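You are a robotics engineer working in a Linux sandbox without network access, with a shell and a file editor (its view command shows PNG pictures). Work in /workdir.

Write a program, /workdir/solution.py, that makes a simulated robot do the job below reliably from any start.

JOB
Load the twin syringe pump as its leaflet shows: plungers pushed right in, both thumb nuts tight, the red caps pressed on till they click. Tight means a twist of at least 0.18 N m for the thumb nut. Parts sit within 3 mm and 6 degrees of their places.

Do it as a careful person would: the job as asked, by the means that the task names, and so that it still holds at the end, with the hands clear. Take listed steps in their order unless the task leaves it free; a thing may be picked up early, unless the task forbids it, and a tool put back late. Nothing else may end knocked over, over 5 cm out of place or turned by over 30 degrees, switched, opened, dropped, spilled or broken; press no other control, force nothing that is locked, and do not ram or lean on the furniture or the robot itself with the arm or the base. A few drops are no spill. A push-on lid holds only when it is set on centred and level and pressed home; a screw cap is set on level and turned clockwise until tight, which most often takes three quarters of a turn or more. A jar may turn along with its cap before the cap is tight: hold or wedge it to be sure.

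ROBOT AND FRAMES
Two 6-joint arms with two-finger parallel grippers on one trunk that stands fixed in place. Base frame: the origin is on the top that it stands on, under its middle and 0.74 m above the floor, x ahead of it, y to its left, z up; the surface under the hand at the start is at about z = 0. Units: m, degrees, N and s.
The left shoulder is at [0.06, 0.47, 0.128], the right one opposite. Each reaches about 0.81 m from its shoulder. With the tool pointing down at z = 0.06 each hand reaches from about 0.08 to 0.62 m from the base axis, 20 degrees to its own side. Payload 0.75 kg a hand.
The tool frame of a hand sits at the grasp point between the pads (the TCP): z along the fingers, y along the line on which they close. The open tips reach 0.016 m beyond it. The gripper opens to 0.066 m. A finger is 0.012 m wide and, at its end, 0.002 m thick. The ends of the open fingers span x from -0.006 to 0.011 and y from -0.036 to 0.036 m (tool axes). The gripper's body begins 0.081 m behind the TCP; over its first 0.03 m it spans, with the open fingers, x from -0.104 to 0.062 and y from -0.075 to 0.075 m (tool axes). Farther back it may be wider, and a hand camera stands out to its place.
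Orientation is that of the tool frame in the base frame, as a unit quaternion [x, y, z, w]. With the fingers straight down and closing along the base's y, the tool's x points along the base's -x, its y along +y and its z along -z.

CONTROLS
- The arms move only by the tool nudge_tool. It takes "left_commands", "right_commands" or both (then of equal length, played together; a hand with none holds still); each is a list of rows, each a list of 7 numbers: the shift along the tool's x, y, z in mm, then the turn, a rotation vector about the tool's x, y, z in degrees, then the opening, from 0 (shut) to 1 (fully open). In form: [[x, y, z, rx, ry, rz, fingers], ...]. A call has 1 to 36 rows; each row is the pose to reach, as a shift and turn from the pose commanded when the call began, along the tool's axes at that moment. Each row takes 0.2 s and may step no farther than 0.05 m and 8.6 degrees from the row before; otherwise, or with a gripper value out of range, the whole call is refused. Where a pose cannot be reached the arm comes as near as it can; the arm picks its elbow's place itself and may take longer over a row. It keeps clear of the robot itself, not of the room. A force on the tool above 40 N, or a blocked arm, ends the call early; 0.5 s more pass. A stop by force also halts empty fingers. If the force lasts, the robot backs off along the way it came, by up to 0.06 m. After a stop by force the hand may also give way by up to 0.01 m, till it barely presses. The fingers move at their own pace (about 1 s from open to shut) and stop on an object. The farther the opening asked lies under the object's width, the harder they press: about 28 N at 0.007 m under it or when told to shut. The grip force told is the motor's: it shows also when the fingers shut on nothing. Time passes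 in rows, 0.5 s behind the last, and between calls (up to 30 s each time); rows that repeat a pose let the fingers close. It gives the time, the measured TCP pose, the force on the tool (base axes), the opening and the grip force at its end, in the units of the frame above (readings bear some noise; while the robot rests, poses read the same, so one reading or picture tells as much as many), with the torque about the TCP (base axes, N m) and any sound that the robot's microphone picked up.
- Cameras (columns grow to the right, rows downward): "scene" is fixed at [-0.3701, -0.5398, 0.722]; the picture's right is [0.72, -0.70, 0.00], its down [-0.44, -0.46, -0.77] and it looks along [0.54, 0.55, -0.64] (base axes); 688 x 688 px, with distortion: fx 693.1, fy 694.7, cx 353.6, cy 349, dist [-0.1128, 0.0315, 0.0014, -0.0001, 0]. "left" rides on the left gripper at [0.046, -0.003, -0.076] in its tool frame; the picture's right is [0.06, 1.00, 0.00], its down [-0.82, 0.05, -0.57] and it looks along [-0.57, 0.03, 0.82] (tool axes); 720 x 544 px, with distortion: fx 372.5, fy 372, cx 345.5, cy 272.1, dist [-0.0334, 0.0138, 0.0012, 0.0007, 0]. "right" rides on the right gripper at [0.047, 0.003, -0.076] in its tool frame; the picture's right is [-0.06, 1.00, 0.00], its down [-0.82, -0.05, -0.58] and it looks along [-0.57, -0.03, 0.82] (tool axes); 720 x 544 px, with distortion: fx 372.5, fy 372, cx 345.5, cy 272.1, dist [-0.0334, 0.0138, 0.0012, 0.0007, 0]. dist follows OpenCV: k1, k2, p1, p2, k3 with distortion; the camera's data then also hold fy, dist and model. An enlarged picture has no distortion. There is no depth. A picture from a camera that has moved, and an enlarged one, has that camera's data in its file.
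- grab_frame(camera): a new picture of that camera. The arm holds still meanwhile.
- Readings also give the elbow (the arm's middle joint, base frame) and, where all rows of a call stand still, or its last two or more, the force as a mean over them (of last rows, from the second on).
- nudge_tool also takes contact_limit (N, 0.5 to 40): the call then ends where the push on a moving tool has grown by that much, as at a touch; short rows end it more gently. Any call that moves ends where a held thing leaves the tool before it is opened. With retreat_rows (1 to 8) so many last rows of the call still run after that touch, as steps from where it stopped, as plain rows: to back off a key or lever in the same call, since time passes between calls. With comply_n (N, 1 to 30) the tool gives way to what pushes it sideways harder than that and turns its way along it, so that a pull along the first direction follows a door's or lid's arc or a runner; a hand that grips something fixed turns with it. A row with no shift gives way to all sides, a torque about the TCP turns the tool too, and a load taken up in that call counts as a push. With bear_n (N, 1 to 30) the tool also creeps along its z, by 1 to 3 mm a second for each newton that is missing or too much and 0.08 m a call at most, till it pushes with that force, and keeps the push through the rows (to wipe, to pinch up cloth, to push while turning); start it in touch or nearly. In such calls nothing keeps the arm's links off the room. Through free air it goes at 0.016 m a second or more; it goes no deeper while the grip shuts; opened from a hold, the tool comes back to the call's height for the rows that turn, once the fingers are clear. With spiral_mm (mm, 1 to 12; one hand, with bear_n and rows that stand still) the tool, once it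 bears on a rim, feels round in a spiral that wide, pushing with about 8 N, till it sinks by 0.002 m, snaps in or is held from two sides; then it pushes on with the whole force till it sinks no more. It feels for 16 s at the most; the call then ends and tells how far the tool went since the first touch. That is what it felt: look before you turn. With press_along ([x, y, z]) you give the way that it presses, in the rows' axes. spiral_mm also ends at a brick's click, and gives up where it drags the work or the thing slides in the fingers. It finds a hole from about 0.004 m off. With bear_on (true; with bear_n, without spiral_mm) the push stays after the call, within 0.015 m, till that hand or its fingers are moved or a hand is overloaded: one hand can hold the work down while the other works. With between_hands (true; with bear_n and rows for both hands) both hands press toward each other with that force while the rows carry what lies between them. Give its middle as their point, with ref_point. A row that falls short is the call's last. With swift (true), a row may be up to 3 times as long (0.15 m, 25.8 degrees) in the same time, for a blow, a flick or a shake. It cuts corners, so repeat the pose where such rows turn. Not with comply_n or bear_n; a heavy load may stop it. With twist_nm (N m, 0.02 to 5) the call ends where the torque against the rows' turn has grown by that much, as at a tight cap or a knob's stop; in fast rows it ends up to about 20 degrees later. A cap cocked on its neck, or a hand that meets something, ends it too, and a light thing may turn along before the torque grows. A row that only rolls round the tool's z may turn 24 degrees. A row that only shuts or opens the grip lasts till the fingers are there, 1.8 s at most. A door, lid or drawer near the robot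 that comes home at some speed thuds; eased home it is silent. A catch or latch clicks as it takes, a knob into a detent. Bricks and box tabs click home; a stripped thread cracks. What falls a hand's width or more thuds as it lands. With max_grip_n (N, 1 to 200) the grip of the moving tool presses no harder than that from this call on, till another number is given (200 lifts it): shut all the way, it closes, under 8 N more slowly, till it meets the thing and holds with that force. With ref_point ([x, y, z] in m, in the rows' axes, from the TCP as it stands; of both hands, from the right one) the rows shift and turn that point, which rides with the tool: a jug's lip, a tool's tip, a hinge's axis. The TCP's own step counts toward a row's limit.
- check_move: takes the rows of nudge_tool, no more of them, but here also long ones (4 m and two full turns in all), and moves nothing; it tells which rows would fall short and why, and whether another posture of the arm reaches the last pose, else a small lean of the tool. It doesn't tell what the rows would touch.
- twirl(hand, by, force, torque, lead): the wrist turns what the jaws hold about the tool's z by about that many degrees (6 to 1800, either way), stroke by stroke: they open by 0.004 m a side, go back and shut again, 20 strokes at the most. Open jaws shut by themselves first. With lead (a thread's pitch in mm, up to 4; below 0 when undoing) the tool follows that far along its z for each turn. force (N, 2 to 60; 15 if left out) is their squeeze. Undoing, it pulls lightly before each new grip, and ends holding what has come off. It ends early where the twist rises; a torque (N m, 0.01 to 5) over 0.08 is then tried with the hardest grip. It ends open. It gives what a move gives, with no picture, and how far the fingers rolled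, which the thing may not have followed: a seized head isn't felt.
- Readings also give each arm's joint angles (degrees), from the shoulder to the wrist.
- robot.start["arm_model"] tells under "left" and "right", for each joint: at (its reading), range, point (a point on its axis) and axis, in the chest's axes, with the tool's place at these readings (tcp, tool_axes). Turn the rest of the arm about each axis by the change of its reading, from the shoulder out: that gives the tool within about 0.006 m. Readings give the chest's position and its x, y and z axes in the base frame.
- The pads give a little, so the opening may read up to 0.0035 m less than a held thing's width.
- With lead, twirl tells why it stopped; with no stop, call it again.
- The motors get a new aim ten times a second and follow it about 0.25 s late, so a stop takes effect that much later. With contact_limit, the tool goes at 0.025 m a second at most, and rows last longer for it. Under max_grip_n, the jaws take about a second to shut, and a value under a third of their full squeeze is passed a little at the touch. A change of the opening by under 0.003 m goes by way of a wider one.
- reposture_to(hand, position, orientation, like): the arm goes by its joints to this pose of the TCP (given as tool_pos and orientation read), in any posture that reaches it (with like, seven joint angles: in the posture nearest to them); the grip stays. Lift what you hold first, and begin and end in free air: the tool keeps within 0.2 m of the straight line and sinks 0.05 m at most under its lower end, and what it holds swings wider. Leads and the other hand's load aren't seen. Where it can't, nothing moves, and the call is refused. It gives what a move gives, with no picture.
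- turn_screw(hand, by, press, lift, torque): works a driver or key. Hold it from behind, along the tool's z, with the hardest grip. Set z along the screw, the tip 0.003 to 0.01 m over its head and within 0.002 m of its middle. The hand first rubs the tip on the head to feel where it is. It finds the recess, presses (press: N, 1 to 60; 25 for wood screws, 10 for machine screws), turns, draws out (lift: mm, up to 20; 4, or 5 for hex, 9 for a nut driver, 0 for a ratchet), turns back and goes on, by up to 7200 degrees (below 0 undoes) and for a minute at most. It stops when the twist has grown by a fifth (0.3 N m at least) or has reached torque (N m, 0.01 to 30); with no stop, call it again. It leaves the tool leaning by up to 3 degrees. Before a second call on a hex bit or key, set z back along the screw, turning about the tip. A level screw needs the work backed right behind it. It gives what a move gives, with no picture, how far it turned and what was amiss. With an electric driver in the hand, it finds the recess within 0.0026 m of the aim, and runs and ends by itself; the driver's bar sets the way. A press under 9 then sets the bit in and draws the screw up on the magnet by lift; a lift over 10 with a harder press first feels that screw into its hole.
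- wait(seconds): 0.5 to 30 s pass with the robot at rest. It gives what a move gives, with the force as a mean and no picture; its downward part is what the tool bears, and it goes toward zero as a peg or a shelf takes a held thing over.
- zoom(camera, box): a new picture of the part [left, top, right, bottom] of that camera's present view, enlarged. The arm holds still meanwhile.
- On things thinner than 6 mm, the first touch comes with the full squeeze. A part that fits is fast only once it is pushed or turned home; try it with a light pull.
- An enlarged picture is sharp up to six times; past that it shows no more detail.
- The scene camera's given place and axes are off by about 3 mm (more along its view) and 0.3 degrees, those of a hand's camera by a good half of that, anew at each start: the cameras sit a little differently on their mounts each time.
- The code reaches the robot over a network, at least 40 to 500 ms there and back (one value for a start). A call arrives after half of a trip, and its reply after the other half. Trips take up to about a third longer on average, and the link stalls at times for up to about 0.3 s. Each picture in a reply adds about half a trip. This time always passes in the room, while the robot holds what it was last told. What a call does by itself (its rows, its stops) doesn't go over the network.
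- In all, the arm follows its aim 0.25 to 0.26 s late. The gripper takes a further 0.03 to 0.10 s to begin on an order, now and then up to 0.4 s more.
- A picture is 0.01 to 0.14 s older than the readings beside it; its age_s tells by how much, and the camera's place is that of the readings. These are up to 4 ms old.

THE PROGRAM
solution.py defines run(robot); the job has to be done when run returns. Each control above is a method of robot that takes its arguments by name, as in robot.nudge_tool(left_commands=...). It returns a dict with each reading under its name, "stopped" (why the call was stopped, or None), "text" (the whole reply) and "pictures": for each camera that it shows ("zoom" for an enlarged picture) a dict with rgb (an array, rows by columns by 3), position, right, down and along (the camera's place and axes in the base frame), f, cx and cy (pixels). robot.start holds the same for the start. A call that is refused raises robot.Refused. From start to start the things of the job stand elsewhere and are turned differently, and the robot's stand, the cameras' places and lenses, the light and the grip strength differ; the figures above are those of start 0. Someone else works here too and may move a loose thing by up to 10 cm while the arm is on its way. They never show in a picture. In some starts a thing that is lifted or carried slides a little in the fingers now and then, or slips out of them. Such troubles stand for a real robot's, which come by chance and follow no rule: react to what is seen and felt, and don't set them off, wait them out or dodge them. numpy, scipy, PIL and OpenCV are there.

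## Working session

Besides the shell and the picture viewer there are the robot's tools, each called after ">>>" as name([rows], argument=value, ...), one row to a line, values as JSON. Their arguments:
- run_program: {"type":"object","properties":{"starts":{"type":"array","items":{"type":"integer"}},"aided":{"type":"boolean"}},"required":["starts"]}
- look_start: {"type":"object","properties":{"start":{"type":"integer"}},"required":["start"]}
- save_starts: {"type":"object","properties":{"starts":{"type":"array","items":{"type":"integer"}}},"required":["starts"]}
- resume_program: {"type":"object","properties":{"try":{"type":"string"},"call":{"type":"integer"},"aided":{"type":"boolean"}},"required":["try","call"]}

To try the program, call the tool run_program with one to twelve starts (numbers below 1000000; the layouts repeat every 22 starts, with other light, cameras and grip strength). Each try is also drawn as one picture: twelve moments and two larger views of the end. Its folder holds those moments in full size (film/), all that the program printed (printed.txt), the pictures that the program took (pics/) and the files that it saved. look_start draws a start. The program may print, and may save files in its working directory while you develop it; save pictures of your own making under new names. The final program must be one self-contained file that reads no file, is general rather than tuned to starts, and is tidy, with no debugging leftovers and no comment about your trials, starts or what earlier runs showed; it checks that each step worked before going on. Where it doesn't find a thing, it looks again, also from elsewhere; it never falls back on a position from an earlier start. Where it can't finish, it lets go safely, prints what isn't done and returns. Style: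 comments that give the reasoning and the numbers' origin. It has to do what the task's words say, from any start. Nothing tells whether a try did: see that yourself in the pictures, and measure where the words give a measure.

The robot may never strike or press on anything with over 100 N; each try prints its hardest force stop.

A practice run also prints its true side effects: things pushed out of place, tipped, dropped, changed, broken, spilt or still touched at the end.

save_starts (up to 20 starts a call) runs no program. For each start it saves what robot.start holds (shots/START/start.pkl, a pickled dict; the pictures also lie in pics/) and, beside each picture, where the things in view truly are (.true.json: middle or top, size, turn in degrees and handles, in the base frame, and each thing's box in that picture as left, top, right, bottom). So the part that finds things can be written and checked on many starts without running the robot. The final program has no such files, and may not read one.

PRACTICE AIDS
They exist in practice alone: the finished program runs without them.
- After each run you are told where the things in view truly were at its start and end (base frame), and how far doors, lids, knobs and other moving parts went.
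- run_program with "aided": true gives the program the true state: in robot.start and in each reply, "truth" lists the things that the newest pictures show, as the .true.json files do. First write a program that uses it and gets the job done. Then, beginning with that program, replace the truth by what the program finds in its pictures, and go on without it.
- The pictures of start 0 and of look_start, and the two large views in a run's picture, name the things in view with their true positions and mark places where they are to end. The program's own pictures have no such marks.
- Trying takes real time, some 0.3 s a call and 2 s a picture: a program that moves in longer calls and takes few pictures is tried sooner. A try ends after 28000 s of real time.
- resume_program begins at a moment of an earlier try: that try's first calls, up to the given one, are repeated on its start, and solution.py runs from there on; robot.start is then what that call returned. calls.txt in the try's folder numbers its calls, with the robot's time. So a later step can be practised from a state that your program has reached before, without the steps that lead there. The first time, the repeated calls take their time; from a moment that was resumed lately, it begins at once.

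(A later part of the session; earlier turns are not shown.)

```bash
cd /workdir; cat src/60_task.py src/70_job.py
```

```text
# ----------------------------------------------------------------------------------------------
# Handling: taking a part up, bringing it to a pose, letting it go.
# ----------------------------------------------------------------------------------------------

class Hands:
    def __init__(self, robot):
        self.robot, self.world = robot, World(robot)

    def go(self, arm, pose):
        arm.travel(route(self.world, arm, pose))

    def park(self, arm):
        pose = tool_pose([0.33, arm.shoulder[1], 0.33], 0)
        if apart(arm.pose(), pose)[0] > 0.04:
            self.go(arm, pose)

    def take_turn(self, arm):
        for other in self.world.arms:
            if other is not arm:
                self.park(other)

    def scan(self, eye, things, points=None, hints=()):
        """One picture, searched for those of these things that are lost; true if none is left."""
        world = self.world
        picture = world.picture(eye, points, closest=6)
        world.match(picture, eye, world.landmarks)
        finder = Finder(world, picture, eye)
        return all([thing.found or finder.find(thing, hints) for thing in things])

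    def hover(self, point, distance):
        """Brings a free hand's camera over a point; gives that camera, if any can get there."""
        view = lookout(self.world, point, distance)
        if view:
            self.take_turn(view[0])
            view[0].grip(FULL_OPENING)
            self.go(*view)
            return view[0].eye

    def search(self, things, near=None, hints=()):
        """Looks for lost things: where one was last, with the scene camera, then all over the table."""
        world = self.world

        def from_above(x, y, distance):
            eye = self.hover([x, y, 0.01], distance)
            return eye and self.scan(eye, things, hints=hints)
        if near is not None and from_above(*near[:2], 0.27):
            return
        for arm in world.arms:
            self.park(arm)
        for y0, y1 in ((-500, 50), (-100, 450)) if world.known() else ((-500, 450),):
            if self.scan(world.scene, things, box('mat', -50, 480, y0, y1, 0, 60).corners, hints):
                return
        # Till the leaflet is known, the hands stay higher than its top.
        distance = 0.33 if world.known(LEAFLET) else 0.42
        for y, x in itertools.product((-0.36, -0.18, 0, 0.18, 0.36), (0.28, 0.08)):
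            if from_above(x, y, distance):
                return
        raise Trouble('not found: ' + ', '.join(thing.name for thing in things if not thing.found))

    def orient(self, eye, cap):
        """A cap's outline is the same either way round, but its groove lies 2 mm off its middle,
        toward the open end. True if the groove shows."""
        picture = self.world.picture(eye, apply(cap.pose(), CAP.corners), closest=4)
        if not self.world.match(picture, eye, [cap]):
            return False
        if abs(cap.pose()[2, 1]) > 0.6:  # it stands on end, and will be laid flat first
            return True
        pose = inv(eye.pose()) @ cap.pose()
        facing = 6.5 * MM * unit(inv(pose)[:3, 3] * [1, 0, 1])
        offsets = np.arange(-3.5, 3.5, 0.1) * MM
        rings = [rot(Y, a) @ facing + CAP.middle + np.outer(offsets, Y) for a in range(-40, 41, 10)]
        u = np.clip(picture.project(apply(pose, rings)) + 0.5, 0, picture.size - 1).astype(int)
        red = picture.rgb[u[..., 1], u[..., 0], 0].mean(0)
        say('groove', offsets[red.argmin()] * 1e3, red.min() / np.median(red))
        if offsets[red.argmin()] > 0:
            cap.put(cap.pose() @ CAP.flip(Z), spread(2, 3))
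        return red.min() < 0.9 * np.median(red)

    def locate(self, parts):
        """Finds parts and confirms each in a further, closer picture: two views also fix its height."""
        world, doubtful, near = self.world, list(parts), None
        world.decoys, fresh = [], set()
        for _ in range(len(parts) + 6):
            lost = [part for part in doubtful if not part.found]
            if lost:
                self.search(lost, near)
                fresh.update(lost)
            part = doubtful[0]
            near = part.middle()
            eye = self.hover(near, 0.2)
            if eye is None:
                raise Trouble(f'the {part.name} lies out of reach')
            picture = world.picture(eye)
            world.match(picture, eye, world.landmarks)
            for other in list(doubtful):
                seen = apply(inv(eye.pose()), other.middle())
                if np.linalg.norm(seen) < 0.3 and picture.shows(picture.project(seen), 40):
                    other.loosen(lying(other.pose(), 1.5, 2, 1))
                    if world.match(picture, eye, [other]) and (other.shape is not CAP or self.orient(eye, other)):
                        doubtful.remove(other)
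            if not doubtful:
                return
            if part in doubtful:
                part.lose()
                if not Finder(world, picture, eye).find(part) and part in fresh:
                    world.decoys.append(near)
                fresh.add(part)
        raise Trouble(f'the {doubtful[0].name} does not show clearly')

    def relocate(self, part, *hints):
        """Finds a part afresh. Moved along its length, it would still half fit where it was."""
        if part.found:
            near, hints = part.middle(), (part.pose(), *hints)
            part.lose()
            self.search([part], near, hints)
        self.locate([part])

    def survey(self):
        world = self.world
        for arm in world.arms:
            arm.grip(FULL_OPENING)
            arm.travel(sweep(arm, [arm.angles, raised(arm, arm.angles, max(0.33 - arm.pose()[2, 3], 0.01))]))
        for arm in world.arms:
            self.park(arm)
            world.calibrate(arm)
        self.search(world.things[:3])
        world.mat_end = world.pump.middle()[1] - 0.62  # the pump stands that far from it
        self.locate(world.things[3:])

    def see(self, arm, thing, *landmarks):
        """Looks at a thing with a hand's camera; true if it and the first landmark are where expected."""
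        points = None if landmarks else apply(thing.pose(), thing.shape.corners)
        # A pinch lets a part slide between the pads and pivot on them: mostly a little, at times far.
        for slide in (1, 6) if thing is arm.load else (0,):
            own = adjoint(inv(thing.local))
            thing.loosen(own @ spread([1, 0.1, 1], [0.2, 2, 0.2]) @ own.T * slide ** 2)
            seen = self.world.look(arm.eye, [thing, *landmarks], points, closest=1.3)
            if thing in seen:
                break
        return all(one in seen for one in (thing, *landmarks[:1]))

    def check(self, arm, thing, *landmarks):
        expected = thing.pose()
        if not self.see(arm, thing, *landmarks):
            names = ' and the '.join(one.name for one in (thing, *landmarks[:1]))
            raise Trouble(f'the picture does not show the {names} as expected')
        if apart(expected, thing.pose())[1] > 120:
            raise Trouble(f'the {thing.name} is the other way round than it seemed')

    def reach(self, part, hold):
        """Brings the open fingers round a part, looking at it three times on the way down."""
        arm, arm.width = hold.arm, part.shape.widths[hold.grip]

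        def tool(height):
            return shift(height * Z) @ part.pose() @ hold.twin @ part.shape.grips[hold.grip]
        self.take_turn(arm)
        arm.grip(hold.opening)
        self.go(arm, tool(0.055))
        for height, within in ((0.055, 8 * MM), (0.022, (hold.opening - arm.width) / 8), (0, 1 * MM)):
            arm.settle(tool(height), within)
            self.check(arm, part)
        for _ in range(2):
            arm.settle(tool(0), 1 * MM)
            if apart(arm.pose(), tool(0))[0] < 3.5 * MM:
                return
        raise Trouble(f'the fingers do not get round the {part.name}')

    def pick(self, part, hold):
        arm = hold.arm
        self.reach(part, hold)
        arm.grip(0)
        arm.load, arm.source = part, part.pose()
        # As the pads shut they may turn it and it may pivot on them, but it hardly rolls between them.
        own = adjoint(frame((inv(part.pose() @ hold.twin) @ arm.pose())[:3, :3]))
        part.put(part.pose() @ hold.twin, own @ spread(1.5, [0.8, 2, 2]) @ own.T, arm)
        if not arm.holding():
            raise Trouble(f'the fingers have not closed on the {part.name}')

    def lift(self, arm):
        arm.travel(arm.line(shift(0.05 * Z) @ arm.pose(), 8 * MM))
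        self.check(arm, arm.load)
        say('held', arm.load.local[:3, 3] * 1e3, arm.opening, arm.reply[arm.name + '_finger_force'])

    def let_go(self, arm):
        part, arm.load = arm.load, None
        part.put(part.pose(), spread(1.5, 2))
        arm.grip(arm.width + LOOSE)

    def withdraw(self, arm):
        arm.travel(arm.line(shift(0.045 * Z) @ arm.pose(), 8 * MM))

    def lay_down(self, arm, wanted):
        """Lowers the held part till something bears it, at the wanted pose or on a free spot near it."""
        part = arm.load
        for _ in range(3):
            tool, held = set_aside(self.world, arm, wanted), part.local
            self.go(arm, shift(0.045 * Z) @ tool)
            self.check(arm, part)
            if apart(held, part.local)[1] < 4:  # else it has pivoted on the way
                break
        tool = tool @ held @ inv(part.local)
        for height in (0.028, 0.012):
            arm.travel(arm.line(shift(height * Z) @ tool))
        arm.push(shift(-0.008 * Z) @ tool, -Z, 6, apply(part.local, part.shape.middle))
        self.let_go(arm)
        if abs(arm.pose()[2, 1]) > 0.3:  # one finger is under the part: it has to slide out
            arm.travel(arm.line(arm.pose() @ shift(-0.02 * Z)))
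        self.withdraw(arm)

    def fetch(self, part, seat, approach):
        """Gets a part into a hand that can bring it to its seat, by way of the table if need be."""
        for _ in range(6):
            hold, spot = plan(self.world, part, seat, approach, movable=True)
            if hold is None:
                raise Trouble(f'no hand can take the {part.name} as it lies')
            upset = not part.shape.alike(part.pose(), part.shape.rests[0])
            self.pick(part, hold)
            self.lift(hold.arm)
            if spot is None:
                return hold.arm
            self.lay_down(hold.arm, spot)
            if upset or not self.see(hold.arm, part):
                self.relocate(part)
        raise Trouble(f'the {part.name} does not come to lie as a hand needs it')

    def free(self, arm):
        """Empties a hand after some trouble, and takes it up and away."""
        if arm.load and arm.holding():
            self.lay_down(arm, arm.source)
        elif arm.load:
            self.let_go(arm)
        elif arm.fingers == 0:
            arm.grip(arm.opening + LOOSE)
        if arm.pose()[2, 3] < 0.15:
            self.withdraw(arm)

    def recover(self):
        """Clears the hands after some trouble, and makes sure of the pump and the board."""
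        world = self.world
        for arm in world.arms:
            self.free(arm)
        for arm in world.arms:
            self.park(arm)
        picture = world.picture(world.scene, box('mat', -50, 480, -500, 450, 0, 60).corners)
        seen = world.match(picture, world.scene, world.landmarks)
        for landmark in world.landmarks:
            if landmark not in seen:
                near = landmark.middle() if landmark.found else None
                landmark.lose()
                self.search([landmark], near)
# ----------------------------------------------------------------------------------------------
# The job, in the leaflet's order.
# ----------------------------------------------------------------------------------------------

class Seat:
    """A part's place on the pump, in mm in the pump's frame, and how the part gets there.

    It goes in along `way`, led by its point `nose`. At `gap` short of the place it is still 3 to
    4 mm clear of everything. It has to be aimed to within `fit`, may be pushed with `force` (N),
    and is home when it is seen less than `slack` short: caught on anything, it would be more.
    """

    def __init__(self, shape, place, way, gap, fit, slack, force=10, nose=(0, 0, 0)):
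        self.shape, self.pose, self.way, self.force = shape, shift(np.array(place) * MM), way, force
        self.gap, self.fit, self.slack, self.nose = gap * MM, fit * MM, slack * MM, np.array(nose) * MM


# A nut drops over its stud's pilot to a height of 100 mm, and is tight 6 mm further down.
NUT_TRAVEL = 5.8 * MM
# N m: the 0.18 that is asked, a fifth more for the wrist's gears, and three times a mean reading's
# scatter. A weak grip slips before that; then two strokes that reach the first two terms will do.
TIGHT_TWIST, SLIP_TWIST = 0.27, 0.22
SEATS = ([Seat(BARREL, (x, -5.5, 75), -Z, 12, 1, 2.5) for x in (-34, 34)]
         + [Seat(BAR, (0, 12, 85.2), -Z, 24, 1.3, 3), Seat(NUT, (0, 12, 100), -Z, 9, 0.9, 2)]
         + [Seat(PLUNGER, (x, -49.5, 75.3), Y, 89, 0.9, 1.5, 5, (0, 125, 0)) for x in (-34, 34)]
         + [Seat(YOKE, (0, -66.2, 59.2), -Z, 50, 1.2, 3), Seat(NUT, (0, -66.2, 100), -Z, 9, 0.9, 2)]
         + [Seat(CAP, (x, 86, 75), -Y, 11, 1, 2, 7) for x in (-34, 34)])


class Job(Hands):
    def __init__(self, robot):
        super().__init__(robot)
        self.surveyed, self.done = False, []
        self.troubled, self.troubles = None, collections.Counter()
        # A picture that shows next to nothing can leave a fit without a solution: that is a ValueError.
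        self.setbacks = (Trouble, robot.Refused, ValueError)

    def goal(self, seat, short=0.0):
        return self.world.pump.pose() @ shift(-seat.way * short) @ seat.pose

    def approach(self, seat):
        """Shifts from a seat at which the hand has to be free: on its way in, and up from there."""
        way = self.world.pump.pose()[:3, :3] @ seat.way
        return [-way * short for short in (0, seat.gap / 2, seat.gap + 0.03)] + [0.03 * Z]

    def offset(self, part, seat):
        """How far a part's middle is short of its place, and how far to the side of it."""
        offset = apply(inv(self.goal(seat)), part.middle()) - part.shape.middle
        return -offset @ seat.way, np.linalg.norm(np.cross(offset, seat.way))

    def engaged(self, part, seat):
        """Whether a part is on its way into a seat, so that it can only go in or out along it."""
        short, aside = self.offset(part, seat)
        return -0.01 < short < seat.gap - 3 * MM and aside < 5 * MM

    def stance(self, arm, seat, twins):
        """The twin of the held part with which the hand is best placed at the seat."""
        part = arm.load
        tools = self.goal(seat) @ twins @ inv(part.local)
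        cost = stances(arm, Room(self.world, part), tools, arm.width + 0.002, self.approach(seat))
        if not np.isfinite(cost.min()):
            raise Trouble(f'the {part.name} sits in the hand so that it cannot go to its place')
        return twins[cost.argmin()]

    def aim(self, arm, seat, twin, landmarks):
        """Brings the held part to the mouth of its seat, by looks and moves."""
        part, nose = arm.load, apply(inv(twin), seat.nose)
        way = self.goal(seat)[:3, :3] @ seat.way
        # A run-up in one direction takes the play out of the joints.
        for extra, within in [(20, 5 * MM), (9, 3 * MM)] + [(0, 0.85 * seat.fit)] * 5:
            def goal():
                return self.goal(seat, seat.gap + extra * MM) @ twin @ inv(part.local)
            arm.settle(goal(), within, apply(part.local, nose), way)
            # The fingers hide much of the pump: one poor picture of it is no reason to give up.
            if not self.see(arm, part, *landmarks) and extra < 20:
                self.check(arm, part, *landmarks)
            self.stance(arm, seat, twin[None])
            miss = arm.miss(goal(), apply(part.local, nose), way)
            say('align', miss / MM, step_between(goal(), arm.pose())[3:] * 57.3)
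            if not extra and np.linalg.norm(miss) < seat.fit and apart(goal(), arm.pose())[1] < 1.5:
                return

    def drive(self, arm, seat, twin, landmarks):
        """Pushes the held part on into its seat, while that gains ground. True if it is home."""
        part, way = arm.load, self.goal(seat)[:3, :3] @ seat.way
        short = self.offset(part, seat)[0]
        # The first stretch goes straight on as it was aimed; after that the seat guides the part.
        past = 4 * MM if seat.way[1] else 1 * MM  # what goes in downward needs no pressing
        goal = shift(way * min(short + past, 0.06)) @ arm.pose()
        while True:
            before, arm.sounds = short, []
            arm.push(goal, way, seat.force, apply(part.local @ inv(twin), seat.nose))
            if arm.sounds[-1:] == ['snap']:
                return True
            self.check(arm, part, *landmarks)
            short, aside = self.offset(part, seat)
            say('  == pushed short %.1f aside %.1f' % (short / MM, aside / MM))
            if short < seat.slack and aside < 4 * MM and seat.shape is not CAP:
                return True
            if before - short < 2 * MM:
                return False
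            goal = self.goal(seat, -4 * MM) @ twin @ inv(part.local)

    def insert(self, arm, seat):
        """Brings the held part into its seat; where it catches, it is drawn back and aimed anew."""
        part, way = arm.load, self.goal(seat)[:3, :3] @ seat.way
        # Plungers and caps go onto a barrel, which has some play in its saddles.
        landmarks = [self.world.pump] + [barrel for barrel in self.world.known(BARREL)
                                         if seat.way[1] and self.offset(barrel, seat)[1] < 0.01]
        twin = self.stance(arm, seat, part.shape.twins)
        if not self.engaged(part, seat):
            self.go(arm, self.goal(seat, seat.gap + 0.035) @ twin @ inv(part.local))
        for _ in range(4):
            home = False
            try:
                if not self.engaged(part, seat):
                    self.aim(arm, seat, twin, landmarks)
                home = self.drive(arm, seat, twin, landmarks)
                if home:
                    return
            finally:
                if not home and arm.holding():
                    back = seat.gap + 0.03 - self.offset(part, seat)[0]
                    arm.travel(arm.line(shift(-way * back) @ arm.pose(), 5 * MM))
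        raise Trouble(f'the {part.name} does not go into its place')

    def stroke(self, arm, stride, friction):
        """Turns a gripped nut till the wrist's range ends, the nut is tight or the pads slip round it.
        Gives the highest twist that three readings in a row bear out."""
        twists, borne_out, step, anchor = [0, 0], 0, 5, arm.pose()
        while arm.angles[5] < 150 and borne_out < TIGHT_TWIST:
            twists.append(arm.roll(min(step, 156 - arm.angles[5])) - friction)
            borne_out, level = max(borne_out, np.mean(twists[-3:])), max(twists[-2:])
            if level < 0.1:
                step, anchor = stride, arm.pose()
            else:
                step = np.clip((TIGHT_TWIST - level) / 0.012, 2, 15)
            if apart(anchor, arm.pose())[0] > 2 * MM or arm.opening < arm.width - 4 * MM:  # slipping pads walk off
                break
        say(friction, np.round(twists, 2).tolist())
        return borne_out

    def tighten(self, arm, nut, seat):
        """Screws a nut down its stud in strokes of the wrist, taking a new grip for each."""
        running, reached = [], [0, 0]
        for _ in range(14):
            arm.roll(-158 - arm.angles[5])
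            running += [arm.roll(3) for _ in range(1 if running else 3)]
            nut.loosen(spread([0.1, 0.1, 1], 0.1))
            self.check(arm, nut, self.world.pump)
            height, tool = self.offset(nut, seat)[0], arm.pose()
            say('stroke', height * 1e3, self.offset(nut, seat)[1] * 1e3)
            upright = frame(turn_onto(tool[:3, 2], -Z) @ tool[:3, :3], self.goal(seat, height + 0.02)[:3, 3])
            if np.linalg.norm(arm.miss(upright, 0.012 * Z, Z)) > 6 * MM:
                raise Trouble('the fingers have slid off the thumb nut')
            arm.settle(upright, 1 * MM, 0.012 * Z, Z)
            arm.grip(0)
            # At the end the twist can rise by 0.3 N m in 18 degrees, so the last two turns go in short steps.
            stride = 156 if height > 2.3 * MM - NUT_TRAVEL and max(reached) < 0.1 else 15
            reached = sorted([*reached, self.stroke(arm, stride, np.mean(running))])
            arm.grip(arm.width + LOOSE)
            if reached[-1] >= TIGHT_TWIST or reached[-2] >= SLIP_TWIST:
                return
        raise Trouble('the thumb nut does not get tight')

    def install(self, part, seat):
        pump, goal, approach = self.world.pump, self.goal(seat), self.approach(seat)
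        if self.engaged(part, seat):
            hold, _ = plan(self.world, part, goal, approach, movable=False)
            if hold is None:
                raise Trouble(f'no hand can get at the {part.name} in its place')
            arm = hold.arm
            # A nut may be on its thread already: it must not be pulled at.
            (self.reach if seat.shape is NUT else self.pick)(part, hold)
        else:
            arm = self.fetch(part, goal, approach)
        if arm.load:
            self.insert(arm, seat)
            self.let_go(arm)
        part.put(part.pose(), spread(1.5, 2), pump)
        if seat.shape is NUT:
            self.tighten(arm, part, seat)
        self.withdraw(arm)
        self.check(arm, part, pump)
        short, aside = self.offset(part, seat)
        say('  == released', part.name, short * 1e3, aside * 1e3, arm.sounds)
        short += NUT_TRAVEL * (seat.shape is NUT)
        if seat.shape is CAP and arm.sounds[-1:] != ['snap']:
            raise Trouble('the cap has popped off its catch again')
        if short > seat.slack + 0.5 * MM or aside > 3.5 * MM:
            raise Trouble(f'the {part.name} is {np.hypot(short, aside) / MM:.0f} mm off its place')

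    def choose(self, seat):
        """The part for a seat: one that is in it already, else the least troubled, else the nearest."""
        def rank(part):
            if not part.found:
                return True, self.troubles[part], 1
            return (not self.engaged(part, seat), self.troubles[part],
                    np.linalg.norm(part.middle() - self.goal(seat)[:3, 3]))
        return min((part for part in self.world.things if part.shape is seat.shape and part not in self.done), key=rank)

    def review(self, part):
        """Looks at things anew after trouble with a part. Till the bar is on, the barrels lie loose."""
        loose = self.done[:] if len(self.done) < 3 else []
        self.recover()
        self.relocate(part, self.goal(SEATS[len(self.done)]))  # it may have dropped into its seat
        if loose:
            self.locate(loose)
        for barrel, seat in zip(loose, SEATS):
            if np.abs(self.offset(barrel, seat)).max() > 4 * MM:
                self.done = self.done[:SEATS.index(seat)]
            else:
                barrel.put(barrel.pose(), spread(1.5, 2), self.world.pump)

    def step(self):
        """Fills the next seat. After trouble it looks at things anew, and may go on with a like part."""
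        part = self.troubled
        try:
            if not self.surveyed:
                self.survey()
                self.surveyed = True
            if part:
                self.review(part)
            seat = SEATS[len(self.done)]
            part = self.choose(seat)
            if not part.found:
                self.locate([part])
            self.install(part, seat)
            self.done.append(part)
            self.troubled = None
        except self.setbacks as trouble:
            say('TROUBLE', trouble, '' if isinstance(trouble, Trouble) else __import__('traceback').format_exc())
            self.troubles[part] += 1
            if self.troubles[part] > 7:
                raise
            print(f'trying again: {trouble}')
            self.troubled = part

    def work(self):
        try:
            while len(self.done) < len(SEATS):
                self.step()
        except self.setbacks as trouble:
            print(f'giving up: {trouble}')

    def finish(self):
        for arm in self.world.arms:
            try:
                self.free(arm)
                self.park(arm)
            except self.setbacks as trouble:
                print(f'the {arm.name} hand is not clear: {trouble}')


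def run(robot):
    job = Job(robot)
    job.work()
    job.finish()
    for seat in SEATS[len(job.done):]:
        print(f'not done: {seat.shape.name}')
```

```bash
cd /workdir; cat src/20_models.py src/45_world.py
```

```text
# ----------------------------------------------------------------------------------------------
# Models, in mm, measured on the things themselves with the hand cameras.
# ----------------------------------------------------------------------------------------------

# Colours (red, green, blue) in even light. Steel mirrors its surroundings and has none of its own.
PAINTS = {
    'mat': (.36, .46, .42), 'board': (.5, .51, .52), 'dark': (.2, .2, .2), 'knurled': (.27, .27, .27),
    'black': (.04, .04, .04), 'white': (.8, .79, .73), 'bright': (.72, .72, .72), 'seal': (.97, .97, .95),
    'glass': (.54, .56, .55), 'blue': (.17, .24, .42), 'red': (.76, .28, .25), 'orange': (.92, .57, .31),
    'green': (.28, .55, .4), 'steel': None, 'hole': None}


class Shape:
    """A kind of thing: `solids` as the cameras see it, `bulk` as the hands must go round it.

    `rests` are the turns with which it can lie; they become poses on the plane z = 0.
    """

    wedges = ()

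    def __init__(self, name, solids, bulk, rests=(np.eye(4),)):
        self.name, self.solids, self.bulk = name, solids, bulk
        self.corners = np.concatenate([solid.corners for solid in bulk])
        self.middle = (self.corners.min(0) + self.corners.max(0)) / 2
        self.rests = [self.lying(turn) for turn in rests]

    def lying(self, turn):
        return shift(-np.r_[apply(turn, self.middle)[:2], apply(turn, self.corners)[:, 2].min()]) @ turn


def notched(x0, x1, y0, y1, bottom, vertex, top, notches):
    """A dark rail with right-angled V notches."""
    wide = top - vertex
    feet = zip((x0, *notches), (*notches, x1))
    crests = zip((x0, *np.add(notches, wide)), (*np.subtract(notches, wide), x1))
    return [box('dark', x0, x1, y0, y1, bottom, vertex)] + [
        Solid('dark', rectangle(*foot, y0, y1, vertex), rectangle(*crest, y0, y1, top))
        for foot, crest in zip(feet, crests)]


def pump_shape():
    """Origin in the middle of the case's bottom, on 7 mm feet; y points the way the nozzles do."""
    def rounded(inset, z):
        turns = np.radians([quarter + a for quarter in (0, 90, 180, 270) for a in (0, 30, 60, 90)])
        centres = np.repeat([[1, 1], [-1, 1], [-1, -1], [1, -1]], 4, 0) * [57.5, 120]
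        return np.c_[centres + (5 - inset) * np.c_[np.cos(turns), np.sin(turns)], np.full(16, z)]
    top = 45.4
    case = Solid('white', rounded(0, 0), *[rounded(4.9 * (1 - np.cos(a)), top - 4.9 * (1 - np.sin(a)))
                                           for a in np.radians([0, 30, 60, 90])])
    saddles = [piece for y in ((0, 22), (64.1, 74)) for piece in notched(-54, 54, *y, top, 61.6, 73.1, (-34, 34))]
    plate = Solid('steel', rectangle(-54, 54, -10.1, -6.1, top), rectangle(-54, 54, -10.1, -6.1, 64.5),
                  rectangle(-54, 54, -10.1, -7.5, 66.3))
    carriage = [box('dark', -53.8, 53.8, -81.9, -51.4, top, 58.7),
                box('dark', -45.8, 45.8, -108, -100.4, top, 58.6)]
    posts, studs = [], []
    for y, a, b, (foot, shoulder, head) in ((12, 10, 4, (73.1, 90.5, 92.3)),
                                            (-66.2, 4, 9, (58.7, 76.5, 79))):
        posts.append(Solid('steel', *[rectangle(-a + c, a - c, y - b + c, y + b - c, z)
                                      for c, z in ((0, foot), (0, shoulder), (1.5, head))]))
        studs.append(turned('steel', [(head, 2.9), (104.5, 2.9), (105.5, 2)], 'z', (0, y), 16))
    rods = [turned('steel', [(-100.4, r), (-10.1, r)], 'y', (x, 51.8), 16)
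            for x, r in ((-39, 2), (0, 4), (39, 2))]
    bulk = [box('white', -62.5, 62.5, -125, 125, -7, top), box('steel', -41, 41, -100, -11, top, 54),
            box('steel', -3, 3, 9, 15, 90, 108), box('steel', -3, 3, -69, -63, 79, 108), plate]
    return Shape('pump', [case, plate] + saddles + carriage + posts + studs + rods,
                 bulk + saddles + carriage + posts)


def board_shape():
    """The board on which barrels, plungers and caps are laid out, with its rails."""
    solids = [box('board', -109.6, 109.6, -159.7, 159.7, 0, 9.7)]
    solids += notched(-95, -20, -28, -12, 9.7, 19.9, 23.3, (-80, -35))
    for y in ((54, 62), (118, 126)):
        solids += notched(-100, -10, *y, 9.7, 15.6, 24.1, (-80, -30)) + notched(5, 95, *y, 9.7, 19.2, 25.1, (25, 75))
    return Shape('board', solids, solids)


def leaflet_shape():
    """An A3 sheet that leans back by 30 degrees over its foot; its drawings' green and orange mark it."""
    def slab(paint, y0, y1, low, high, front):
        return Solid(paint, *[rectangle(v / 2 + front, v / 2 + front + 1, y0, y1, v * .866) for v in (low, high)])
    return Shape('leaflet', [slab('white', -210, 210, 0, 298, 0), slab('green', -143, -119, 13, 70, -.3),
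                             slab('green', 65, 93, 45, 76, -.3), slab('orange', -99, -86, 12, 71, -.3)],
                 [Solid('white', rectangle(-12, 200, -222, 222, 0), rectangle(140, 160, -222, 222, 270))])


def pinch(point, depth, yaws, leans):
    """Tool poses that pinch at this point, the fingertips going `depth` past it.

    The pads' middle is 2 mm along the tool's x and their ends are 16 mm along its z. A lean turns
    the tool about the line on which it closes, which the pads allow on flat and round sides alike.
    """
    return np.array([shift(np.array(point) * MM) @ spin(Z, yaw) @ spin(Y, 180 - lean)
                     @ shift(np.array([-2, 0, depth - 16 - 5 * abs(np.sin(np.radians(lean)))]) * MM)
                     for yaw in yaws for lean in leans])


class Part(Shape):
    """A loose part. `twins` are the turns that leave it the same.

    `grips` lists (width, tool poses): the first of them can bring it to its seat, the others serve
    when it has fallen badly. It is laid down in its first rest or, where the hand cannot turn it
    that far, in one of `halfway`: from these it tips the right way, or is taken once more.
    """

    def __init__(self, name, solids, bulk, rests, twins, grips, halfway=()):
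        super().__init__(name, solids, bulk, rests)
        self.twins, self.lays = np.array(twins), self.rests[:1] + [self.lying(turn) for turn in halfway]
        self.axis = unit(step_between(*twins[:2])[3:]) if len(twins) > 4 else np.zeros(3)  # of a round part
        self.grips = np.concatenate([poses for _, poses in grips])
        self.widths = np.concatenate([np.full(len(poses), width * MM) for width, poses in grips])
        self.seating = len(grips[0][1])
        # Fallen into a gap it stays at any slant; a fit of the edges finds that from 11 degrees off.
        for pose in (self.lying(spin(X, slant)) for slant in np.arange(0, 360, 22.5)):
            if not any(self.alike(pose, other) for other in (*self.rests, *self.wedges)):
                self.wedges += (pose,)

    def flip(self, axis):
        return shift(self.middle) @ spin(axis, 180) @ shift(-self.middle)

    def alike(self, one, other, within=20):
        """Whether two poses have the same side up, to so many degrees."""
        return angle((one @ self.twins)[:, 2, :3], other[2, :3]).min() < within


def round_part(name, pieces, hole, tilts, grips, halfway=()):
    """A part turned about y, its origin in the end that faces the pump's carriage."""
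    solids = [turned(paint, profile) for paint, profile in pieces]
    solids += [turned('hole', [(-.02, hole), (0, hole)])] if hole else []
    bulk = [turned(paint, [profile[0], profile[-1]], sides=8) for paint, profile in pieces]
    return Part(name, solids, bulk, [spin(X, tilt) for tilt in tilts], [spin(Y, a) for a in range(0, 360, 10)],
                grips, halfway)


def flipped(axis, height):
    return shift(Z * height / 2 * MM) @ spin(axis, 180) @ shift(-Z * height / 2 * MM)


LEANS, ALL_ROUND, ACROSS, ALONG = range(-50, 51, 10), range(-180, 180, 15), (90, -90), (0, 180)
PUMP, BOARD, LEAFLET = FIXTURES = pump_shape(), board_shape(), leaflet_shape()
BARREL = round_part(  # held between the two saddles
    'barrel', [('blue', [(0, 14.8), (3.9, 14.8)]), ('glass', [(3.9, 9.5), (81.1, 9.5)]),
               ('blue', [(81.1, 9.4), (85.1, 9.4)]), ('blue', [(85.1, 4.9), (91.4, 4.9)]),
               ('steel', [(91.4, 2), (98.5, 2)])],
    9.4, (-3.8,), [(19, pinch((0, y, 0), depth, ACROSS, LEANS)) for y, depth in ((48, 9), (20, 5), (48, 3), (74, 4))])
PLUNGER = round_part(  # held on the 40 mm that stay out, its tip in the camera's view
    'plunger', [('blue', [(0, 10.8), (4.8, 10.8)]), ('bright', [(4.8, 6.8), (113.4, 6.8)]),
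                ('seal', [(113.4, 7.1), (123.8, 7.1), (125, 6)])],
    0, (-1.8,), [(13.5, pinch((0, 20, 0), 9, (90,), LEANS[4:]))]
    + [(13.5, pinch((0, y, 0), 4, ACROSS, LEANS)) for y in (20, 48, 76, 104)])
CAP = round_part(  # its rail is 6 mm under its axis
    'cap', [('red', [(0, 6), (.5, 6.52), (21.5, 6.52), (22, 6)])],
    4.3, (0, 90, -90), [(13, pinch((0, 13, 0), 3.5, ACROSS, LEANS)), (22, pinch((0, 11, 0), 2.5, ALONG, (0,)))]
    + [(13, pinch((0, y, 0), 2.5, ACROSS, ALL_ROUND[6:19])) for y in (6, 16)],
    [spin(X, 40), spin(X, -40)])  # it falls flat from up to 60 degrees
BAR = Part(
    'clamp bar', [box('orange', -47.9, 47.9, -7.9, 7.9, 0, 8.2), box('hole', -10.6, 10.6, -4.7, 4.7, -.02, 8.22)],
    [box('orange', x, x + 24, -8, 8, 0, 8.2) for x in range(-48, 48, 24)],
    [np.eye(4), spin(X, 90)], [np.eye(4), spin(Z, 180), flipped(X, 8.2), flipped(Y, 8.2)],
    [(16, pinch((x, 0, 4), 2.5, ALONG, LEANS)) for x in (0, 22, 41)]
    + [(8.2, spin(X, 90) @ pinch((x, 4.1, 0), 1, ALONG, LEANS)) for x in (18, 41)],
    [spin(X, 50), spin(X, -50)])  # it falls flat from up to 63 degrees
YOKE = Part(
    'yoke', [box('green', -52, 52, -13.9, 14.8, 0, 34.6), box('green', -52, 52, 14.8, 29.9, 29.1, 34.6),
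             box('black', -4.7, 4.7, -9.7, 9.7, -.02, 34.62)]
    + [box('green', *x, 24.6, 29.9, 0, 29.1) for x in ((-52, -43.4), (-24.7, 24.7), (43.4, 52))],
    [box('green', x, x + 26, -14, 30, 0, 34.6) for x in range(-52, 52, 26)],
    [np.eye(4), spin(X, 180), spin(X, 90), spin(X, -90), spin(Y, 90), spin(Y, -90)], [np.eye(4)],
    [(44, pinch((0, 8, 19), 4, ALONG, LEANS))]
    + [(44, pinch((x, 8, 17), 4, ALONG, ALL_ROUND)) for x in (-45, -18, 18, 45)]
    + [(34.6, spin(X, 90) @ pinch((x, 17.3, -4), 4, ALONG, ALL_ROUND)) for x in (-45, -18, 18, 45)]
    + [(47.3, side @ pinch((x, 0, 34.6), 7, ACROSS, LEANS[3:8]))  # one finger in the slot, one on an end
       for x in (-28.35, 28.35) for side in (np.eye(4), flipped(Y, 34.6))],
    [spin(Y, 90), spin(Y, -90)])  # standing on an end, it can be taken across either pair of sides
NUT = Part(  # held on the wrist's axis
    'thumb nut', [turned('knurled', [(4, 12.7), (14, 12.7)], 'z'), turned('dark', [(0, 6.5), (4, 6.5)], 'z'),
                  turned('black', [(-.02, 3.3), (14.02, 3.3)], 'z', sides=16)],
    [turned('dark', [(0, 13), (14, 13)], 'z', sides=8)],
    [np.eye(4), spin(X, 90), spin(X, 180)], [spin(Z, a) for a in range(0, 360, 15)],
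    [(26, pinch((0, 0, 7), 4, (0,), (0,)) @ shift(2 * MM * X)), (26, pinch((0, 0, 9), 3, (0,), ALL_ROUND))],
    [spin(X, 45), spin(X, 100)])  # it falls flat from up to 70 degrees


def finger_solids(opening):
    """The two fingers in the tool's frame; the first of each three is its pointed end."""
    h = opening / MM / 2 - 0.15
    sections = [rectangle(-2, 8, h, h + 1.6, 16), rectangle(-15.7, 15.8, h + 3.8, h + 17.2, -22),
                rectangle(-30, 22, h + 7.8, h + 34, -62), rectangle(-10, 22, h + 10, h + 40, -38),
                rectangle(-30, 25, h + 8, h + 40, -64)]
    return [Solid('black', sections[a] * [1, side, 1], sections[b] * [1, side, 1])
            for side in (1, -1) for a, b in ((0, 1), (1, 2), (3, 4))]
# ----------------------------------------------------------------------------------------------
# The world: the things of the job, and looking at them.
# ----------------------------------------------------------------------------------------------

def slump(shape, pose, floor, most):
    """How far a part's middle rises, and it tips about x and y (rad, up to `most`), as it comes to rest."""
    points = apply(pose, probes(shape.solids, 0.004))
    x, y, _ = (points - apply(pose, shape.middle)).T
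    rise, *tilt = linprog([1, 0, 0], np.c_[-np.ones(len(x)), -y, x], points[:, 2] - floor(points),
                          bounds=[(None, None), (-most, most), (-most, most)]).x
    axis = (pose[:3, :3] @ shape.axis)[:2]
    return np.r_[rise, tilt - axis * (tilt @ axis)]


class World:
    def __init__(self, robot):
        self.robot, self.belief = robot, Belief()
        self.arms = [Arm(robot, self.belief, name) for name in ('left', 'right')]
        self.scene = Body(self.belief, 'scene')
        self.scene.put(Picture(robot.start['pictures']['scene']).given, spread([3, 3, 5], 0.3))
        self.things = [Body(self.belief, shape.name, shape) for shape in
                       FIXTURES + (BARREL, BARREL, PLUNGER, PLUNGER, BAR, YOKE, CAP, CAP, NUT, NUT)]
        self.pump, self.board = self.landmarks = self.things[:2]
        self.mat_end = -1.0  # its y, once the pump is found
        self.decoys = []  # places at which a closer look did not bear a find out

    def known(self, *shapes):
        return [thing for thing in self.things if thing.found and (not shapes or thing.shape in shapes)]

    def window(self, eye, points, closest):
        """The part of a camera's view that takes in these points, at most so much enlarged."""
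        lens = self.robot.start['pictures'][eye.name]
        size = np.array(np.shape(lens['rgb'])[1::-1], float)
        if points is None:
            return [0, 0, *map(int, size)]
        seen = apply(inv(eye.pose()), points)
        flat = np.clip(seen[:, :2] / np.maximum(seen[:, 2:], 0.01), -1, 1)
        flat *= 1 + lens['dist'][0] * (flat ** 2).sum(1, keepdims=True)
        pixels = np.clip(flat * lens['f'] + [lens['cx'], lens['cy']], 0, size)
        low, high = pixels.min(0), pixels.max(0)
        half = size / 2 * np.clip(((high - low + 60) / size).max(), 1 / closest, 1)
        centre = np.clip((low + high) / 2, half, size - half)
        return [int(v) for v in np.r_[centre - half, centre + half]]

    def picture(self, eye, points=None, closest=2.0):
        reply = self.robot.zoom(camera=eye.name, box=self.window(eye, points, closest))
        picture = Picture(reply['pictures']['zoom'])
        if eye.parent:
            eye.parent.note_picture(picture)
            picture.hide(finger_solids(eye.parent.opening), inv(eye.local), int(picture.f / 70))
        return picture

    def fit(self, picture, eye, things, others=()):
        """A fit of these things; the others only hide them and stand behind them."""
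        view = inv(eye.pose())
        bodies = list(things) + [other for other in others if other not in things]
        poses = [view @ body.pose() for body in bodies]
        seen_from = eye.slope()
        slopes = np.array([body.slope() - adjoint(inv(pose)) @ seen_from for body, pose in zip(bodies, poses)])
        gain = self.belief.gain(np.concatenate(slopes[:len(things)]))
        return Fit(picture, [(body.shape.solids, pose) for body, pose in zip(bodies, poses)], slopes @ gain), gain

    def adopt(self, fit, gain, eye, things):
        """Takes a fit into the filter. The second round mends what linearising left over."""
        self.belief.correct(gain @ fit.z)
        left = [step_between(inv(eye.pose()) @ thing.pose(), pose) for thing, (_, pose) in zip(things, fit.placed())]
        weights = np.tile([1, 1, 1, 0.05, 0.05, 0.05], len(things))
        moves = np.concatenate(fit.moves[:len(things)]) * weights[:, None]
        slack = np.eye(len(fit.z)) * (0.1 * MM) ** 2
        self.belief.correct(gain @ np.linalg.solve(moves.T @ moves + slack, moves.T @ (np.ravel(left) * weights)))
        self.belief.narrow(gain, fit.covariance)

    def match(self, picture, eye, things):
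        """Fits these things together; gives those that show where they were expected."""
        view = inv(eye.pose())
        others = [thing for thing in self.known() if picture.takes_in(thing.shape, view @ thing.pose())]
        things = [thing for thing in others if thing in things]
        while things:
            for thing in things:
                thing.loosen(lying(thing.pose(), 0.1, 0.05, 0.03) if thing.shape in FIXTURES else spread(0.2, 0.2))
            fit, gain = self.fit(picture, eye, things, others)
            fit.solve(list(range(len(things))))
            support = np.where(fit.count > 8, fit.support, 0)[:len(things)]
            if support.min() > 0.5:
                self.adopt(fit, gain, eye, things)
                break
            things.pop(support.argmin())
        for part in (thing for thing in things if thing.shape not in FIXTURES and thing.parent is not self.pump):
            if part.shape is YOKE:
                self.turn_yoke(picture, eye, part, others)
            if part.shape is NUT:
                self.turn_nut(picture, eye, part)
            self.ground(part)
        return things

    def turn_yoke(self, picture, eye, yoke, others):
        """The yoke has the same outline whichever way round it is; the edges within it tell the way."""
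        def merit(pose):
            bodies = [yoke] + [other for other in others if other is not yoke]
            fit = Fit(picture, [(body.shape.solids, inv(eye.pose()) @ (pose if body is yoke else body.pose()))
                                for body in bodies],
                      np.array([np.sqrt(spread(1.5, 1.5)) * (body is yoke) for body in bodies]))
            fit.refine([0], (10, 4))
            return fit.net(0)
        turned_round = [yoke.pose() @ YOKE.flip(axis) for axis in (X, Y, Z)]
        gains = np.array([merit(pose) for pose in turned_round]) - merit(yoke.pose())
        say('   flips', gains)
        if gains.max() > 7:
            yoke.put(turned_round[gains.argmax()], spread(1.5, 2), yoke.parent)

    def turn_nut(self, picture, eye, nut):
        """Across a nut's plain top the brightness varies by a tenth, across its hub's rim by a half."""
        pose = inv(eye.pose()) @ nut.pose()
        squareness = -unit(pose[:3, 3]) @ pose[:3, 2]  # 1 with the top toward the camera, -1 with the hub
        spokes = np.array([np.outer(np.linspace(4.6, 8.7, 10) * MM, rot(Z, a) @ X) for a in range(0, 360, 15)])
        pixels = picture.project(apply(pose, spokes + NUT.middle * (1 + np.sign(squareness))))
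        pixels = pixels[picture.shows(pixels).all(1)].astype(np.float32)
        if abs(squareness) > 0.5 and len(pixels) > 8 and picture.f * MM / pose[2, 3] > 1.7:
            brightness = cv2.remap(cv2.blur(picture.channels[..., 0], (3, 3)), pixels, None, cv2.INTER_LINEAR)
            varies = np.percentile(np.ptp(np.log(brightness + 0.02), axis=1), 60)
            say('   hub %.2f %.2f' % (squareness, varies))
            if varies > 0.35 if squareness > 0 else varies < 0.16:
                nut.put(nut.pose() @ NUT.flip(X), spread(2, 2), nut.parent)

    def ground(self, part):
        """Pictures tell distance and tilt badly, but a part lies as low as what is under it allows."""
        def slope():
            return np.kron(np.eye(2), part.pose()[:3, :3]) @ adjoint(shift(-part.shape.middle)) @ part.slope()
        if part.parent or apply(part.pose(), part.shape.corners)[:, 2].min() > 0.045:  # in a hand, or on the pump
            return
        room = Room(self, part)
        floor = room.floor()
        # At an edge the tilt depends on millimetres; by as much as it does, it is left to the next picture.
        tilts = [slump(part.shape, shift(2 * MM * way) @ part.pose(), floor, 1)[1:] for way in (0 * X, X, -X, Y, -Y)]
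        tilt, doubt = np.median(tilts, 0), min(np.ptp(tilts, axis=0).max(), 0.25)
        own = adjoint(frame(part.pose()[:3, :3].T, part.shape.middle))
        part.loosen(own @ spread([0, 0, 10 * doubt], np.degrees([doubt, doubt, 0]) / 2) @ own.T)
        if np.hypot(*tilt) < np.radians(15) + doubt:  # more means that it is wedged, or leans on something
            for row, turn in zip(slope()[3:], tilt):
                self.belief.observe(row, turn, np.radians(1) + doubt)
        gap = room.distance(apply(part.pose(), probes(part.shape.solids, 0.003))).min()
        say('   ground', part.name, np.degrees(tilt), '%.1f doubt %.0f' % (gap * 1e3, doubt * 57.3), 'up', part.pose()[2, :3] * 57.3)
        self.belief.observe(slope()[2], -gap, (1.5 + 10 * doubt) * MM)

    def look(self, eye, things, points=None, closest=2.0):
        return self.match(self.picture(eye, points, closest), eye, [*things, *self.landmarks])

    def calibrate(self, arm):
        """Finds how a hand camera sits on its mount, from the outlines of the fingers' ends."""
        reply = self.robot.zoom(camera=arm.name, box=self.window(arm.eye, None, 1))
        ends = [solid for k, solid in enumerate(finger_solids(arm.opening)) if k % 3 == 0]
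        slope = np.zeros((6, len(self.belief.covariance)))
        slope[:, arm.eye.slot] = -adjoint(arm.eye.local)
        gain = self.belief.gain(slope)
        picture = Picture(reply['pictures']['zoom'])
        rest = [solid for k, solid in enumerate(finger_solids(arm.opening)) if k % 3]
        picture.hide(rest, inv(arm.eye.local), 12)
        fit = Fit(picture, [(ends, inv(arm.eye.local))], (slope @ gain)[None])
        if fit.solve([0], good=0.6) > 0.35:
            self.belief.correct(gain @ fit.z)
            self.belief.narrow(gain, fit.covariance)
```

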